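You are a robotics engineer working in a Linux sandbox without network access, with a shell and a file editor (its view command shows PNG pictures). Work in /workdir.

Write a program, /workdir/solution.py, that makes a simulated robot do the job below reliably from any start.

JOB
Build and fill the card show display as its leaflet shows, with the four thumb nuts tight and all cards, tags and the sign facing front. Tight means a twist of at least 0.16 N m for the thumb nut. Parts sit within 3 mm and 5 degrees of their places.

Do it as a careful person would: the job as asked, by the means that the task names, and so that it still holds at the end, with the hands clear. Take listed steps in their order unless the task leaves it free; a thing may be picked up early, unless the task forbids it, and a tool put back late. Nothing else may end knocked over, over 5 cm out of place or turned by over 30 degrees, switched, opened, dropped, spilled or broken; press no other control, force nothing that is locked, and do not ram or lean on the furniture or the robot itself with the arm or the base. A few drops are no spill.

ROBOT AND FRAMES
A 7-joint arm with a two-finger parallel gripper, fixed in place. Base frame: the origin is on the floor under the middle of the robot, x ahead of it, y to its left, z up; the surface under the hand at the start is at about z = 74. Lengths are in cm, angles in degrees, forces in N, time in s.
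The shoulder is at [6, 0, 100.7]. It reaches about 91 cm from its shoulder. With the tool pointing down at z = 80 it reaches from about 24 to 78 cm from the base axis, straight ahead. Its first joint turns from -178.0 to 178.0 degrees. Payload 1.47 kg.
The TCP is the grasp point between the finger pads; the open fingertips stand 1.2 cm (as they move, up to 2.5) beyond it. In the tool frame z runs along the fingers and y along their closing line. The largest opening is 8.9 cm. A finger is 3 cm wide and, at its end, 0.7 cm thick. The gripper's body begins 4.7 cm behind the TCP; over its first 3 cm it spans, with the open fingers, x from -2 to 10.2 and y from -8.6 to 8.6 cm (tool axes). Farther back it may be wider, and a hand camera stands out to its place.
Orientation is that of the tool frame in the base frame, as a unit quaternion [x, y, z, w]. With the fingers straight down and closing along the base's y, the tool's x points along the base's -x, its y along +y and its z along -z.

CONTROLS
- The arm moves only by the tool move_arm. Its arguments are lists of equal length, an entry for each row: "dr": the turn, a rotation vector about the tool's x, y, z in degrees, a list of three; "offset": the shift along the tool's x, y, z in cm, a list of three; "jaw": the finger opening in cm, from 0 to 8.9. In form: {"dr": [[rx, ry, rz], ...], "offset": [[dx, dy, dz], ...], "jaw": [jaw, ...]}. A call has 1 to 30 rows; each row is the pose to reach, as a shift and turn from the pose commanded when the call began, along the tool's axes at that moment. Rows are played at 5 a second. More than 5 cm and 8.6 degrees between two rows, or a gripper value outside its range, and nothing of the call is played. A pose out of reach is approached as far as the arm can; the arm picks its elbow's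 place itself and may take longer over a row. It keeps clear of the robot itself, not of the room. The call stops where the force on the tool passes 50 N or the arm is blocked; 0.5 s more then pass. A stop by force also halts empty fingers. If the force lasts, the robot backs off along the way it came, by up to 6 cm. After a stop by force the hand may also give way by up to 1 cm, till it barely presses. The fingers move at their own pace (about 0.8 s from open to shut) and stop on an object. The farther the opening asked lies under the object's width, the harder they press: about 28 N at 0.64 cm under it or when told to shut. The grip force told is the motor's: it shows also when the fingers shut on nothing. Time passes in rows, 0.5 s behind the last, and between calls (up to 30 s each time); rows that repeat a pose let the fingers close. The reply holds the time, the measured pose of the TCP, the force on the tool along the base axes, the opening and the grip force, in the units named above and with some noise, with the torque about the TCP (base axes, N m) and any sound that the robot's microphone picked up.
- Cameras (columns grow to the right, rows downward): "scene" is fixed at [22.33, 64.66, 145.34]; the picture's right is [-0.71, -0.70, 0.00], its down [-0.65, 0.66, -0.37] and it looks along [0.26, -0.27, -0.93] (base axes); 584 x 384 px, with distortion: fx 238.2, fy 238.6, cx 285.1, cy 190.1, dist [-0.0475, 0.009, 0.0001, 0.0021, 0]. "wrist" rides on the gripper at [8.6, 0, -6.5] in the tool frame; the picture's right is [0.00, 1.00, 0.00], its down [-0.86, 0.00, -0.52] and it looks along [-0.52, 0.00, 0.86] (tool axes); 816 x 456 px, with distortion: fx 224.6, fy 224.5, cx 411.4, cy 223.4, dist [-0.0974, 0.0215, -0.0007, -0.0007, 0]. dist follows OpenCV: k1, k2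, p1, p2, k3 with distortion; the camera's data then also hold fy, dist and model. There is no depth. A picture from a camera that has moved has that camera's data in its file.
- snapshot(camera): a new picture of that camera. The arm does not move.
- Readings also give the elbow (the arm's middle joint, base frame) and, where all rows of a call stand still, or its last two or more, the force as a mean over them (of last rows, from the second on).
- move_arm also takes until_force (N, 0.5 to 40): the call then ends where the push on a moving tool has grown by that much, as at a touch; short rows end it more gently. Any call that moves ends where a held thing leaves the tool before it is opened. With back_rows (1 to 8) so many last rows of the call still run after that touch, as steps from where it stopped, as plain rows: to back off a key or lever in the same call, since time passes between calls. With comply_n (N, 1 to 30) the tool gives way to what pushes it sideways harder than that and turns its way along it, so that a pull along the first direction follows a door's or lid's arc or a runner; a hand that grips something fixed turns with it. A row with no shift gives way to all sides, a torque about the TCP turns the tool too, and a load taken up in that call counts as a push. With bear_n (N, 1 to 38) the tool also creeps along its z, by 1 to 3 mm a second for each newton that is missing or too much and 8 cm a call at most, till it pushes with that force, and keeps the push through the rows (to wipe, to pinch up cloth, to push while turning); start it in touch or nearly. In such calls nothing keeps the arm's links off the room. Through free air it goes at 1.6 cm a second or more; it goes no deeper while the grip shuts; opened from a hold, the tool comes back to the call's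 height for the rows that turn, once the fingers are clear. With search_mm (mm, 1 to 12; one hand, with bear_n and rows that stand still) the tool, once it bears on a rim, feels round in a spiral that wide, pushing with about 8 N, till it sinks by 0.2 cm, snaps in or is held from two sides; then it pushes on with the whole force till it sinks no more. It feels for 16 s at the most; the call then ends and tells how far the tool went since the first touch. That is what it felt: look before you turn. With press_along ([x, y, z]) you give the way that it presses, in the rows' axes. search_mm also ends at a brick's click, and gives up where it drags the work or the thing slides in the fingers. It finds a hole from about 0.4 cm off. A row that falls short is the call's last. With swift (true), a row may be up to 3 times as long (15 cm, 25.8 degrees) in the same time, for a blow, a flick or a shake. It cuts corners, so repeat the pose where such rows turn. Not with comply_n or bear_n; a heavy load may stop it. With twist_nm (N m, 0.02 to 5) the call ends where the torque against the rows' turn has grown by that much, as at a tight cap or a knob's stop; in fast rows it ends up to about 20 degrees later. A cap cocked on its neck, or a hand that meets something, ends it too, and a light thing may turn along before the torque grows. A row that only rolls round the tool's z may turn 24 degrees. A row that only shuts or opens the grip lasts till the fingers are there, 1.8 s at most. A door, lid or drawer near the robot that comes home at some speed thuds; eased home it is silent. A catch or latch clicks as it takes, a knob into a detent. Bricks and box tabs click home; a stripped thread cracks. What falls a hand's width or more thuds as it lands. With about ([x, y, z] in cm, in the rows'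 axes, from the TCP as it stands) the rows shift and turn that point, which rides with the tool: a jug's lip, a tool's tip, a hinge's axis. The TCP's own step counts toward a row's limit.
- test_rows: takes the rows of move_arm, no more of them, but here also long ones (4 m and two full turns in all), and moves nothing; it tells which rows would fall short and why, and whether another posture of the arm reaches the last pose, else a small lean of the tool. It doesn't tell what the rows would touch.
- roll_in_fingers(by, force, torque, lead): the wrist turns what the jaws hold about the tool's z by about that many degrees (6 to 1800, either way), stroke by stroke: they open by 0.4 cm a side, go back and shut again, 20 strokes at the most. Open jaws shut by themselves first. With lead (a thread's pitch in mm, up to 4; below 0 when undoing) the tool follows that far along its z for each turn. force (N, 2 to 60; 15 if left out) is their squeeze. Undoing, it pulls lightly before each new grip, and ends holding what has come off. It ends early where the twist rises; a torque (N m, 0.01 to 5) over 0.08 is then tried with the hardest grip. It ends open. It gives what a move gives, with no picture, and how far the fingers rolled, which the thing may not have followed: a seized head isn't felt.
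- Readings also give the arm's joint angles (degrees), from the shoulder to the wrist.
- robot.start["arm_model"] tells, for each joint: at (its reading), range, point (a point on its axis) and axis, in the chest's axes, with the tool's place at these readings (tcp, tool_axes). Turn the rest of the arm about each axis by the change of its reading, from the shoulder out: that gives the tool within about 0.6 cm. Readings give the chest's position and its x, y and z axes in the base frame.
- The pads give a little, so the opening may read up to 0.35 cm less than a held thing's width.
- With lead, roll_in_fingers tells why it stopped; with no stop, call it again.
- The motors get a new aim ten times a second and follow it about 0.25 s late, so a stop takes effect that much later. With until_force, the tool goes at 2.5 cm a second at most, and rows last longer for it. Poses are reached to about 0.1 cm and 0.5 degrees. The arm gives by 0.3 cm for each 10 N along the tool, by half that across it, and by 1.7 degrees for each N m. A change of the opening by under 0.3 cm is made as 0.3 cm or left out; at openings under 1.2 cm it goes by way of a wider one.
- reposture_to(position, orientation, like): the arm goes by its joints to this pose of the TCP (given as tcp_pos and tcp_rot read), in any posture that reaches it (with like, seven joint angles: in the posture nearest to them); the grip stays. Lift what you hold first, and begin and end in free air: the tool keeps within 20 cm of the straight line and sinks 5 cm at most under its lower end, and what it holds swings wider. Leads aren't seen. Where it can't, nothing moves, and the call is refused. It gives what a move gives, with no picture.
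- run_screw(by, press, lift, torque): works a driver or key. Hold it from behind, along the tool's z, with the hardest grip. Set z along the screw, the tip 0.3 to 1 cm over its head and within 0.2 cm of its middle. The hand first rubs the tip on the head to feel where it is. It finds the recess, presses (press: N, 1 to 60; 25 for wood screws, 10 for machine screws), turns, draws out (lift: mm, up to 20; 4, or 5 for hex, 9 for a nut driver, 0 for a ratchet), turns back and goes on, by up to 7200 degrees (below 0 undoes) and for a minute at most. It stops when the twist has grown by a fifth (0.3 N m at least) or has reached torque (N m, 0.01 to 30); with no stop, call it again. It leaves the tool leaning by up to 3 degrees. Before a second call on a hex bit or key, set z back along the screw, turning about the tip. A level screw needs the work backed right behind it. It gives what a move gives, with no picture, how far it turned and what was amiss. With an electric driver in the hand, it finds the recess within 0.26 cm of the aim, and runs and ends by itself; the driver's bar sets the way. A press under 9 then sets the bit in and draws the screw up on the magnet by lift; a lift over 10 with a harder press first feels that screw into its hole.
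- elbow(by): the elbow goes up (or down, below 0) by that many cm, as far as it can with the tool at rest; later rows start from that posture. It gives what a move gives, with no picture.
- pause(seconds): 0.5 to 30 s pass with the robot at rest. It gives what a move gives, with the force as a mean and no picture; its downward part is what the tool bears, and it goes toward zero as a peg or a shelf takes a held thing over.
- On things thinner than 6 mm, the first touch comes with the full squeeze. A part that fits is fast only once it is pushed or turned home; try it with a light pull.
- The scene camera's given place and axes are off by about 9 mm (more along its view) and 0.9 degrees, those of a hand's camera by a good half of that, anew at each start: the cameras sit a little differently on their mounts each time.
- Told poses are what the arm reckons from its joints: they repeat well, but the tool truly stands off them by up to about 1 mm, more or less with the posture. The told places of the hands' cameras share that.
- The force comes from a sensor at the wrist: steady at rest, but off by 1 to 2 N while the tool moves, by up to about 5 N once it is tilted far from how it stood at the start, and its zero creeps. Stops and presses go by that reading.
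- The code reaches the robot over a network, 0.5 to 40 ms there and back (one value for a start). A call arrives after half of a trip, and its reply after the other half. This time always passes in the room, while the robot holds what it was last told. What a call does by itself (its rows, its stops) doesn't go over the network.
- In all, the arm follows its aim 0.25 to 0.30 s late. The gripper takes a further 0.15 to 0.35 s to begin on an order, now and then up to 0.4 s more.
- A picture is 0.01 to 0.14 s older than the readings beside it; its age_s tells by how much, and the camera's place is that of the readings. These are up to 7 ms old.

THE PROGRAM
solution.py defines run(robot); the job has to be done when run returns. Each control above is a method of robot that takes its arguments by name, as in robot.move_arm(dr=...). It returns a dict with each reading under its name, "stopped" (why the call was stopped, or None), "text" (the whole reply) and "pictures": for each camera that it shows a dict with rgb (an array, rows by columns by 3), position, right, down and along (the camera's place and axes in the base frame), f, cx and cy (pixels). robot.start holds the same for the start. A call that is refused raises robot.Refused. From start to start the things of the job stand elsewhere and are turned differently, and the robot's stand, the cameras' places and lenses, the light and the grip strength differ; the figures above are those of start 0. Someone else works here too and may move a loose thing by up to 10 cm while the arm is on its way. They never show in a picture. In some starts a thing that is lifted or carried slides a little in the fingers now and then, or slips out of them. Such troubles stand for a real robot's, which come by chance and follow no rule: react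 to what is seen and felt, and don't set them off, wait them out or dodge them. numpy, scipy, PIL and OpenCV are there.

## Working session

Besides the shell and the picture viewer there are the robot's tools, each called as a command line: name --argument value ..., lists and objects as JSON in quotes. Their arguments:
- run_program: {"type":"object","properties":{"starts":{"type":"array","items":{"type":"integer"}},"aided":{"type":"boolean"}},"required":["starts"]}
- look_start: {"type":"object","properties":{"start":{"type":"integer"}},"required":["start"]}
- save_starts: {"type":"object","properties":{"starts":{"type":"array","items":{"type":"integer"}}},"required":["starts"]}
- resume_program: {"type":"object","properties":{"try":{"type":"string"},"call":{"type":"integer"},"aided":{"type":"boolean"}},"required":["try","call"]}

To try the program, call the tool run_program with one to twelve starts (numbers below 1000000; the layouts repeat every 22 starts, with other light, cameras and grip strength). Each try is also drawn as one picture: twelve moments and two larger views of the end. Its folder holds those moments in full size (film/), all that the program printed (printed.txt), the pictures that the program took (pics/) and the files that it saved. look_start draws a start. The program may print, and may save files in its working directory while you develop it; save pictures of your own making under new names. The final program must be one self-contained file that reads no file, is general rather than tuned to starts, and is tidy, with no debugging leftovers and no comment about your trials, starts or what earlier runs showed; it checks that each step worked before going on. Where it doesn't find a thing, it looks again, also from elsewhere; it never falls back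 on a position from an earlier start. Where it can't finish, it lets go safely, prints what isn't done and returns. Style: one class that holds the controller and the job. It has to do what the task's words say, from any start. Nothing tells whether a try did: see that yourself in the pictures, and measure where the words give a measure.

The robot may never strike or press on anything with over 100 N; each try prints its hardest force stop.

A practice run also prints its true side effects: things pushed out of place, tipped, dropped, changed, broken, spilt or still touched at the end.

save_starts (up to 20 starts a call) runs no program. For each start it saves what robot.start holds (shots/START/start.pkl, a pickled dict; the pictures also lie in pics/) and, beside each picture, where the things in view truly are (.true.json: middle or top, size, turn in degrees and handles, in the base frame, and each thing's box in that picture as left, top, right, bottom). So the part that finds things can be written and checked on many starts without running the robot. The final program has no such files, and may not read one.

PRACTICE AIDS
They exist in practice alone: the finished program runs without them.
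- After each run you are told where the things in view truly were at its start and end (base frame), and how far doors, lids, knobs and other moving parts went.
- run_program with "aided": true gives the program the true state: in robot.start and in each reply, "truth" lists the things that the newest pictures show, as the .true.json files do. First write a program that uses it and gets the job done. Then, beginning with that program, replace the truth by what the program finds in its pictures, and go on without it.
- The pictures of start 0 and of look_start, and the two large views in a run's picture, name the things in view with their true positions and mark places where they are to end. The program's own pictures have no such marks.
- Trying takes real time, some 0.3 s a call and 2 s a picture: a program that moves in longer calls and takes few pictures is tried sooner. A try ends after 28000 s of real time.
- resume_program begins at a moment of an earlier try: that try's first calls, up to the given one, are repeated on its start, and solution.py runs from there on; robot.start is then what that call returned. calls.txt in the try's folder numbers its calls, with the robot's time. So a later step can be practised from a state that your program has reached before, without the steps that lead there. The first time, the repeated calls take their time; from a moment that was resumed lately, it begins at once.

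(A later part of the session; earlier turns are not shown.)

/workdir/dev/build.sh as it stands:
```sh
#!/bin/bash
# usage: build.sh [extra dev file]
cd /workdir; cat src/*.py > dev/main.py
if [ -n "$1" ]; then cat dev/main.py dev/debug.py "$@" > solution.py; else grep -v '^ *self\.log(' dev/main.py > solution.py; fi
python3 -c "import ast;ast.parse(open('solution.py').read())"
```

```bash
cd /workdir && cat src/50_find.py src/90_run.py
```

```text
    # ------------------------------------------------------------------ finding things

    def overhead(self, bearing, distance=50.0):
        return self.hand(self.around(bearing, distance, SURVEY_HEIGHT), bearing + 180.0, 25.0)

    def survey(self, shift=0.0):
        """Pictures of the whole table from above."""
        views = []
        for bearing in (25.0, 70.0, -20.0):
            self.travel(self.overhead(bearing + shift, 50.0 - abs(shift) / 3.0))
            views.append(self.look())
        return views

    def best_view(self, thing, views):
        return max(views, key=lambda view: len(self.seen_edges(thing, view)[0])
                   / norm(self.camera(view)[:3, 3] - thing.pose[:3, 3]))

    def holder_slots(self, kind):
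        """The tray whose holders take a kind of part, and the parts' poses on it."""
        return ("kit tray" if kind == "side" else "card tray",
                [self.pose(x, y, TRAY_TOP, 90.0 * (kind == "side")) for x, y in HOLDERS.get(kind, [])])

    def stock(self, station):
        """The parts that stand in a tray's holders at first."""
        return [self.new_thing(kind, station.pose @ slot) for kind in HOLDERS
                for tray, slots in [self.holder_slots(kind)] for slot in slots if tray == station.kind]

    def locate(self, whole, views, middle, radius):
        """The pose of the plinth or a tray with all it carries, or None."""
        found = []

        def weigh(pose):
            whole.pose = pose
            view = self.best_view(whole, views)
            self.settle(whole, [view], 0.9)
            found.append((self.fit(whole, [view], (0.5, 0.5, 0.5, 0.7, 0.7, 2.0)), len(found), whole.pose))

        others = [self.named[kind] for kind in STATIONS if kind in self.named and kind != whole.kind]
        for pose in self.spots(whole.shape, self.table, views, middle, radius, range(0, 360, 4), 0.4, 6):
            if all(norm(pose[:2, 3] - other.pose[:2, 3]) > 18.0 for other in others):
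                weigh(pose)
                weigh(pose @ self.pose(yaw=180.0))
        if found and whole.kind == "card tray":
            likeliest = max(found)[2]
            for slots in (-2, -1, 1, 2):
                weigh(likeliest @ self.pose(y=4.6 * slots))
        self.log("station", whole.kind, np.sort([f[0] for f in found])[::-1][:5])
        if not found or max(found)[0] < (0.7 if len(whole.members) == 1 else 0.5):
            return None
        return self.level(max(found)[2], self.table)

    def search(self, station):
        """Finds the plinth or a tray anew, first close by where it was and then farther out."""
        self.log("SEARCH", station.name)
        point = station.pose[:3, 3]
        for radius, distance, turns in ((14.0, 32.0, (-60.0, 60.0)), (30.0, 38.0, (0.0, 120.0, -120.0))):
            views = [self.view_of(point, distance, turn, 10.0) for turn in turns]
            pose = self.locate(self.group(station, self.carried(station)), views, point, radius)
            if pose is not None:
                return self.relocate(station, pose)
        raise RuntimeError(f"the {station.name} can't be found")

    def level(self, pose, height):
        return self.pose(*pose[:2, 3], height, self.yaw_of(pose))

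    def find_leaflet(self, views):
        """The leaflet leans back behind the work; it matters as an obstacle."""
        trays = [self.named[kind].pose for kind in ("card tray", "kit tray")]
        middle, row = (trays[0][:3, 3] + trays[1][:3, 3]) / 2, trays[1][:3, 3] - trays[0][:3, 3]
        behind = self.pose(*middle, np.degrees(np.arctan2(row[1], row[0]))) @ self.pose(y=17.0)
        for shift in (0.0, 20.0, -20.0):
            views = views + (self.survey(shift) if shift else [])
            leaflet = self.new_thing("leaflet", behind @ self.pose(roll=-LEAFLET_LEAN))
            self.sweep(leaflet, views, (24.0, 14.0, 0, 0, 0, 24.0), (49, 29, 1, 1, 1, 17), behind, 2.5)
            foot = self.level(leaflet.pose, self.table)
            self.sweep(leaflet, views, (1.5, 1.5, 0, 0, 0, 3.0), (11, 11, 1, 1, 1, 7), foot)
            if self.fit(leaflet, views, (1.0, 1.0, 0.3, 3.0, 0.3, 2.0), foot) > 0.35:
                break
        self.log("leaflet", self.support(leaflet, views), self.between(behind, leaflet.pose))
        return leaflet

    def vantage(self, point, distance, turn=0.0, tilt=20.0):
        """A free tool pose whose camera looks at point; with turn 0 it faces the robot."""
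        tool = self.hand(point, self.bearing(self.pose(*point)) + 180.0 + turn, tilt)
        camera = tool @ self.mount
        tool = self.within_reach(self.shifted(tool, point - distance * camera[:3, 2] - camera[:3, 3]))
        while self.distance(tool) < 26.0 or self.stretch(tool) < ARM_FOLD:
            tool = self.shifted(tool, 0.05 * (tool[:3, 3] - self.shoulder) * [1.0, 1.0, 0.0])
        while tool[2, 3] < SURVEY_HEIGHT and self.clearance([tool], self.jaw, self.load())[0] < 3.0:
            tool = self.within_reach(self.shifted(tool, Z))
        return tool

    def view_of(self, point, distance, turn=0.0, tilt=20.0):
        self.travel(self.vantage(point, distance, turn, tilt))
        return self.look()

    def foreseen(self, tool):
        """A stand-in for the view from a tool pose, to tell what it would show."""
        return SimpleNamespace(**{**vars(self.view), "told": tool @ self.mount, "tool": tool, "opening": self.jaw})

    def sights(self, thing, count):
        """Pictures of a thing from some directions, all different, that show much of it."""
        point, options = self.carry(thing.pose, thing.shape.boxes.mean((0, 1))), []
        for turn, tilt in itertools.product(range(-135, 136, 15), (0.0, 25.0)):
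            tool = self.vantage(point, 17.0 + SIZES[thing.kind][2] / 2, turn, tilt)
            view = self.foreseen(tool)
            sight = view.told[:3, 3] - point
            options.append((len(self.seen_edges(thing, view)[0]) / norm(sight), turn, sight / norm(sight), tool))
        chosen = []
        for option in sorted(options, key=lambda option: -option[0]):
            if len(chosen) < count and all(norm(option[2] - other[2]) > 0.3 for other in chosen):
                chosen.append(option)
        views = []
        for *_, tool in sorted(chosen, key=lambda option: option[1]):
            self.travel(tool)
            views.append(self.look())
        return views

    def calibrate(self, overviews):
        """Finds how the camera sits on its mount, from views of the plinth from all sides."""
        plinth, spread = self.named["plinth"], (1.0, 1.0, 0.05, 0.1, 0.1, 2.0)
        for _ in range(3):
            views = [self.view_of(plinth.pose[:3, 3], *angle) for angle in (
                (24.0, -125.0, 15.0), (21.0, -45.0, 0.0), (27.0, 45.0, 32.0), (22.0, 125.0, 10.0))]
            self.mount_error = np.eye(4)
            self.settle(plinth, views[-1:], 1.5)
            plinth.pose = self.level(plinth.pose, self.table)
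            self.fit(plinth, views, spread, radii=(12.0, 8.0, 5.0, 3.0, 2.0, 1.5), calibrate=True)
            self.fit(plinth, views + overviews, spread, radii=(4.0, 4.0, 3.0, 2.0, 1.5, 1.5), calibrate=True)
            supports = [self.support(plinth, [view]) for view in views + [self.best_view(plinth, overviews)]]
            self.log("calibrate", np.array(supports), self.between(np.eye(4), self.mount_error), plinth.pose[:3, 3])
            if np.median(supports) > 0.75 and min(supports) > 0.5:
                self.table = plinth.pose[2, 3]
                for thing in self.standing(plinth):
                    thing.pose = self.shifted(thing.pose, (self.table - TABLE) * Z)
                return
            self.search(plinth)
            overviews = self.survey()
        raise RuntimeError("the camera can't be calibrated on the plinth")

    def is_new(self, part, known):
        """Whether a part that is seen is other than all of some known things: its core lies in none."""
        alike = [(thing.shape.boxes, thing.pose) for thing in known if thing.kind == part.kind]
        core = (part.shape.boxes + part.shape.boxes.mean(1, keepdims=True)) / 2
        return not alike or self.gaps([part.pose], [(core, np.eye(4))], alike)[0] > 0.0

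    def loose_parts(self, kind, views, middle, radius, count, roll=0.0):
        """The rails or nuts that lie about middle, rolled over that far, best first."""
        lying, found = self.stood(kind, roll=roll), []
        shape = self.joined([(self.shapes[kind], lying)])
        turns, cell = (range(0, 180, 3), 0.3) if kind == "rail" else ([0.0], 0.15)
        for foot in (self.table + TRAY_TOP, self.table):
            for pose in self.spots(shape, foot, views, middle, radius, turns, cell, 2 * count + 2):
                thing = self.new_thing(kind, pose @ lying)
                found.append((self.refit(thing, views, rough=True), len(found), thing))
        parts = []
        self.log("loose", kind, np.sort([f[0] for f in found])[::-1][:12])
        for support, _, thing in sorted(found, reverse=True):
            if kind == "nut" and abs(thing.pose[2, 3] - self.ground(thing.pose)) > 0.4:
                continue
            if support > 0.55 and self.is_new(thing, parts + self.standing()):
                parts.append(thing)
        return parts[:count]

    def ground(self, pose):
        """The height of the tray or the table under a pose."""
        for kind in ("kit tray", "card tray"):
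            if (np.abs(self.between(self.named[kind].pose, pose)[:2]) < (12.0, 15.0)).all():
                return self.table + TRAY_TOP
        return self.table

    def refit(self, thing, views, rough=False):
        """Fits a loose part anew; a rail may lie askew on the tray's rim."""
        if thing.kind == "rail" and thing.carrier is None:
            top = thing.pose @ self.pose(z=2.2)
            if rough:
                self.sweep(thing, views, (0.6, 0.6, 0.6, 0, 3.0, 2.0), (5, 7, 5, 1, 5, 5), top)
                self.sweep(thing, views, (0, 0.2, 0.2, 15.0, 0, 0), (1, 5, 5, 11, 1, 1), thing.pose @ self.pose(z=2.2))
            return self.fit(thing, views, (0.4, 0.4, 0.3, 5.0, 1.5, 2.0) if rough else (0.3, 0.3, 0.1, 1.0, 0.3, 1.0),
                            radii=(3.0, 2.5, 1.5, 1.5))
        if thing.kind == "rail" or thing.kind == "nut" and thing.pose[2, 2] > 0.99:
            return self.settle(thing, views, 0.6 if rough else 0.3, 0.0 if thing.kind == "nut" else 2.0)
        return self.fit(thing, views, (0.1, 0.1, 0.03, 0.3, 0.3, 1.0),
                        self.pose(*self.carry(thing.pose, self.weight_point(thing))))

    def colour(self, thing, views):
        """The colour along a card's or a tag's top and upper rim."""
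        length, thickness, height = SIZES[thing.kind]
        points = self.carry(thing.pose, np.array([(x * length, y * thickness, height - drop)
                                                  for x in np.linspace(-0.4, 0.4, 9)
                                                  for y, drop in ((0.0, 0.0), (-0.5, 0.2))]))
        return np.median(np.vstack([self.sample(view.image, self.project(view, points[None]))[0]
                                    for view in views]), axis=0)

    def name_by_colour(self, views):
        for kind in ("card", "tag"):
            parts = [t for t in self.things if t.kind == kind]
            names = [name for name in COLOURS if name.endswith(kind)]
            seen, known = np.array([self.colour(p, views) for p in parts]), np.array([COLOURS[n] for n in names])
            for i, j in zip(*linear_sum_assignment(norm(self.hue(seen)[:, None] - self.hue(known), axis=2))):
                parts[i].name = names[j]
            self.log("colours", [p.name for p in parts])

    def take_stock(self, kind):
        """Looks at a tray from close by."""
        tray = self.named[kind]
        for _ in range(3):
            views = [self.view_of(tray.pose[:3, 3] + 3.0 * Z, 31.0, turn, 10.0) for turn in (-65.0, 65.0)]
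            if self.align(tray, views, 1.2):
                return views
            self.search(tray)
        raise RuntimeError(f"the {kind} isn't where it is seen")

    def align(self, station, views, slack=0.45):
        """Refits the plinth or a tray with what stands firm on it; tells whether it is where it was."""
        self.relocate(station, self.level(station.pose, self.table))
        whole = self.group(station, [part for part in self.carried(station)
                                     if station.kind != "plinth" or part.kind in ("side", "rail", "nut")])
        self.settle(whole, views, slack, 2.0)
        support = self.fit(whole, views, (0.2, 0.2, 0.1, 0.1, 0.1, 1.0), radii=(1.5, 1.5))
        self.log("  align", station.name, support, self.support(whole, views, True), self.between(station.pose, whole.pose))
        if support > 0.45:
            self.relocate(station, whole.pose)
        return support > 0.45

    def explore(self):
        """Finds the plinth, the trays and every part."""
        self.things, self.named, self.table, self.mount_error = [], {}, TABLE, np.eye(4)
        self.unwind(25.0)
        for shift in (0.0, 20.0, -20.0):
            views = self.survey(shift)
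            for kind in [kind for kind in STATIONS if kind not in self.named]:
                station = self.new_thing(kind, np.eye(4))
                station.pose = self.locate(self.group(station, self.stock(station)), views,
                                           self.around(30.0, 28.0, 0.0), 72.0)
                if station.pose is not None:
                    self.add_thing(station, kind)
            if len(self.named) == 3:
                break
        else:
            raise RuntimeError("the plinth and the two trays weren't all found")
        for kind in ("card tray", "kit tray"):
            for part in self.stock(self.named[kind]):
                self.add_thing(part).carrier = self.named[kind]
        self.add_thing(self.find_leaflet(views))
        self.calibrate(views)
        self.name_by_colour(self.take_stock("card tray"))
        views = self.take_stock("kit tray")
        for kind, count in (("rail", 2), ("nut", 4)):
            for part in self.loose_parts(kind, views, self.named["kit tray"].pose[:3, 3], 24.0, count):
                self.add_thing(part)
                self.log(kind, self.support(part, views), self.between(self.named["kit tray"].pose, part.pose), part.pose[:3, 3])



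def run(robot):
    DisplayBuilder(robot).run()
```

```bash
cd /workdir && ls runs/045_start207 | head; head -5 runs/045_start207/calls.txt | cut -c1-250; grep -n -i -E "force on|passed|blocked|50 N" runs/045_start207/calls.txt | head -10 | cut -c1-300; awk '{print $0}' runs/045_start207/calls.txt | sed 's/[0-9.]\+/N/g' | sort | uniq -c | sort -rn | head -20 | cut -c1-200
```

```text
calls.txt
film
film.png
pics
printed.txt
solution.py
1 1.6 s move_arm
2 5.2 s reposture_to
3 6.5 s move_arm
4 7.5 s pause
5 7.5 s snapshot
    580 N N s move_arm
    149 N N s pause
    137 N N s snapshot
     12 N N s roll_in_fingers
      2 N N s reposture_to
```

```bash
cd /workdir && cat runs/045_start207/printed.txt; ls runs/045_start207/pics | tr '\n' ' ' | cut -c1-400; echo; python3 - <<'E'
import re
L=[l.split() for l in open('/workdir/runs/045_start207/calls.txt')]
s=''.join({'move_arm':'m','pause':'p','snapshot':'S','roll_in_fingers':'R','reposture_to':'U'}[l[3]] for l in L)
import itertools
out=[];i=0
for k,g in itertools.groupby(s.replace('pS','SS')):
    n=len(list(g)); 
    if k=='S': out.append('S@%d'%(i+2))
    else: out.append('%s%d'%(k,n))
    i+=n
print(' '.join(out))
E
```

```text
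The display is built and filled.
000_scene.json 000_scene.png 000_wrist.json 000_wrist.png 006_wrist.json 006_wrist.png 010_wrist.json 010_wrist.png 014_wrist.json 014_wrist.png 019_wrist.json 019_wrist.png 023_wrist.json 023_wrist.png 027_wrist.json 027_wrist.png 031_wrist.json 031_wrist.png 036_wrist.json 036_wrist.png 040_wrist.json 040_wrist.png 045_wrist.json 045_wrist.png 049_wrist.json 049_wrist.png 053_wrist.json 053_wris

m1 U1 m1 S@5 m1 S@8 m1 S@11 m2 S@15 m1 S@18 m1 S@21 m1 S@24 m2 S@28 m1 S@31 m2 S@35 m1 S@38 m1 S@41 m5 S@48 m1 S@51 m22 p1 m3 S@79 m1 S@82 m1 S@85 m1 S@88 m5 S@95 m1 S@98 m9 p1 m3 S@113 m1 S@116 m1 S@119 m1 S@122 m5 S@129 m1 S@132 m4 S@138 m13 S@153 m5 S@160 m1 S@163 m5 S@170 m1 S@173 m10 R3 m6 S@194 m1 S@197 m5 S@204 m1 S@207 m10 R3 m6 S@228 m1 S@231 m5 S@238 m1 S@241 m3 S@246 m10 S@258 m5 S@265 m1 S@268 m5 S@275 m1 S@278 m11 R3 m6 S@300 m1 S@303 m5 S@310 m1 S@313 m23 R3 m6 S@347 m1 S@350 m5 S@357 m1 S@360 m11 p1 m3 S@377 m1 S@380 m1 S@383 m8 S@393 m2 S@397 m1 S@400 m1 S@403 m5 S@410 m1 S@413 m11 p1 m3 S@430 m1 S@433 m2 S@437 m7 S@446 m2 S@450 m1 S@453 m1 S@456 m7 S@465 m1 S@468 m8 p1 m3 S@482 m1 S@485 m1 S@488 m7 S@497 m2 S@501 m1 S@504 m1 S@507 m5 S@514 m1 S@517 m14 p1 m3 S@537 m1 S@540 m1 S@543 m7 S@552 m1 S@555 m2 S@559 m1 S@562 m6 S@570 m1 S@573 m8 p1 m3 S@587 m7 S@596 m1 S@599 m8 S@609 m1 S@612 m11 p1 m3 S@629 m7 S@638 m1 S@641 m5 S@648 m1 S@651 m8 p1 m3 S@665 m7 S@674 m1 S@677 m8 S@687 m1 S@690 m11 p1 m3 S@707 m7 S@716 m7 S@725 m1 S@728 m5 S@735 m1 S@738 m14 p1 m3 S@758 m7 S@767 m2 S@771 m5 S@778 m1 S@781 m15 p1 m3 S@802 m7 S@811 m7 S@820 m1 S@823 m1 S@826 m1 S@829 m1 S@832 m1 S@835 m1 S@838 m2 S@842 m2 S@846 m1 S@849 m2 S@853 m1 S@856 m1 S@859 m2 S@863 m1 S@866 m1 S@869 m1 S@872 m1 S@875 m1 S@878 m1 U1
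```

View /workdir/runs/045_start207/film.png

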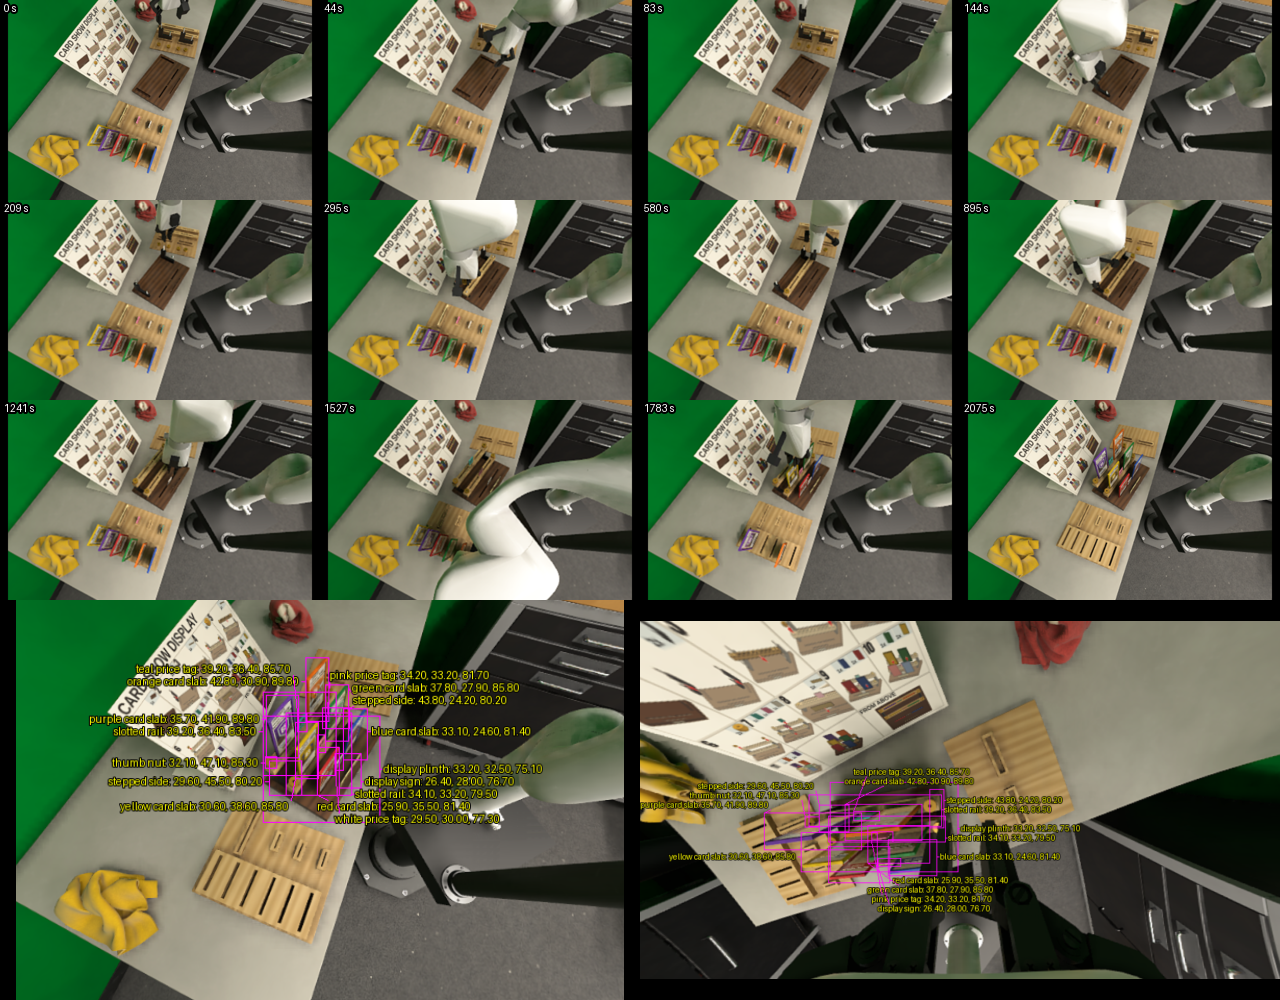

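```bash
cd /workdir && for i in $(seq 56); do [ -s /tmp/mc2.out ] && break; sleep 10; done; cat /tmp/mc2.out; wc -l /tmp/mc_a.txt /tmp/mc_b.txt; cat dev/r1.py dev/sum.sh
```

```text
 122 /tmp/mc_a.txt
  93 /tmp/mc_b.txt
 215 total
def run(robot):
    b=Dbg(robot)
    try: b.run()
    except Exception: b.log('FAIL',traceback.format_exc()); print(traceback.format_exc()[-100:])
#!/bin/bash
# sum.sh prefix : the troubles of each run
cd /workdir; for d in runs/$1*; do echo "== ${d#runs/} taps: $(awk '/STEP/{if(n)printf "%d ",n; n=0} / tap /{n++} END{print n}' $d/log.txt)"; grep -e STEP -e RETRY -e FAIL -e SEARCH -e fallen -e squared -e ' search ' -e END -e TILTS -e Error $d/log.txt | awk '/STEP/{s=$0; sub(/.*STEP /,"",s); next} {print s": "$0}' | sed -e 's/Traceback.*//;s/  */ /g;s/\[ /[/g;s/ \]/]/g;s/\([ [-]\)0\./\1./g' | cut -c1-170 | head -${2:-12}; done
```

```bash
cd /workdir && for i in $(seq 56); do [ -s /tmp/mc2.out ] && break; sleep 10; done; cat /tmp/mc2.out; wc -l /tmp/mc_a.txt /tmp/mc_b.txt; grep -c Traceback /tmp/mc_?.txt
```

```text
card:NONE=1 card:detour=85 card:drag=1 card:room=9 nut:NONE=2 nut:detour=40 nut:usual=37 rail:NONE=5 rail:detour=15 rail:usual=14 side:detour=34 sign:detour=20 sign:drag=2 tag:detour=35 tag:drag=2 
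64,147,187,197,215,236,284,298,
max time 32
 151 /tmp/mc_a.txt
 151 /tmp/mc_b.txt
 302 total
/tmp/mc_a.txt:0
/tmp/mc_b.txt:0
```

```bash
cd /workdir && grep -E "^(64|147|187|197|215|236|284|298) " dev/mc0.txt; cd dev; python3 mc.py show "[64,197,215,284,298]"; cd ..; dev/build.sh dev/r1.py
```

```text
64 rail NONE 1
147 nut NONE 6
187 nut NONE 6
197 rail NONE 1
215 card drag 4
236 rail NONE 1
284 rail NONE 1
298 rail NONE 1
```

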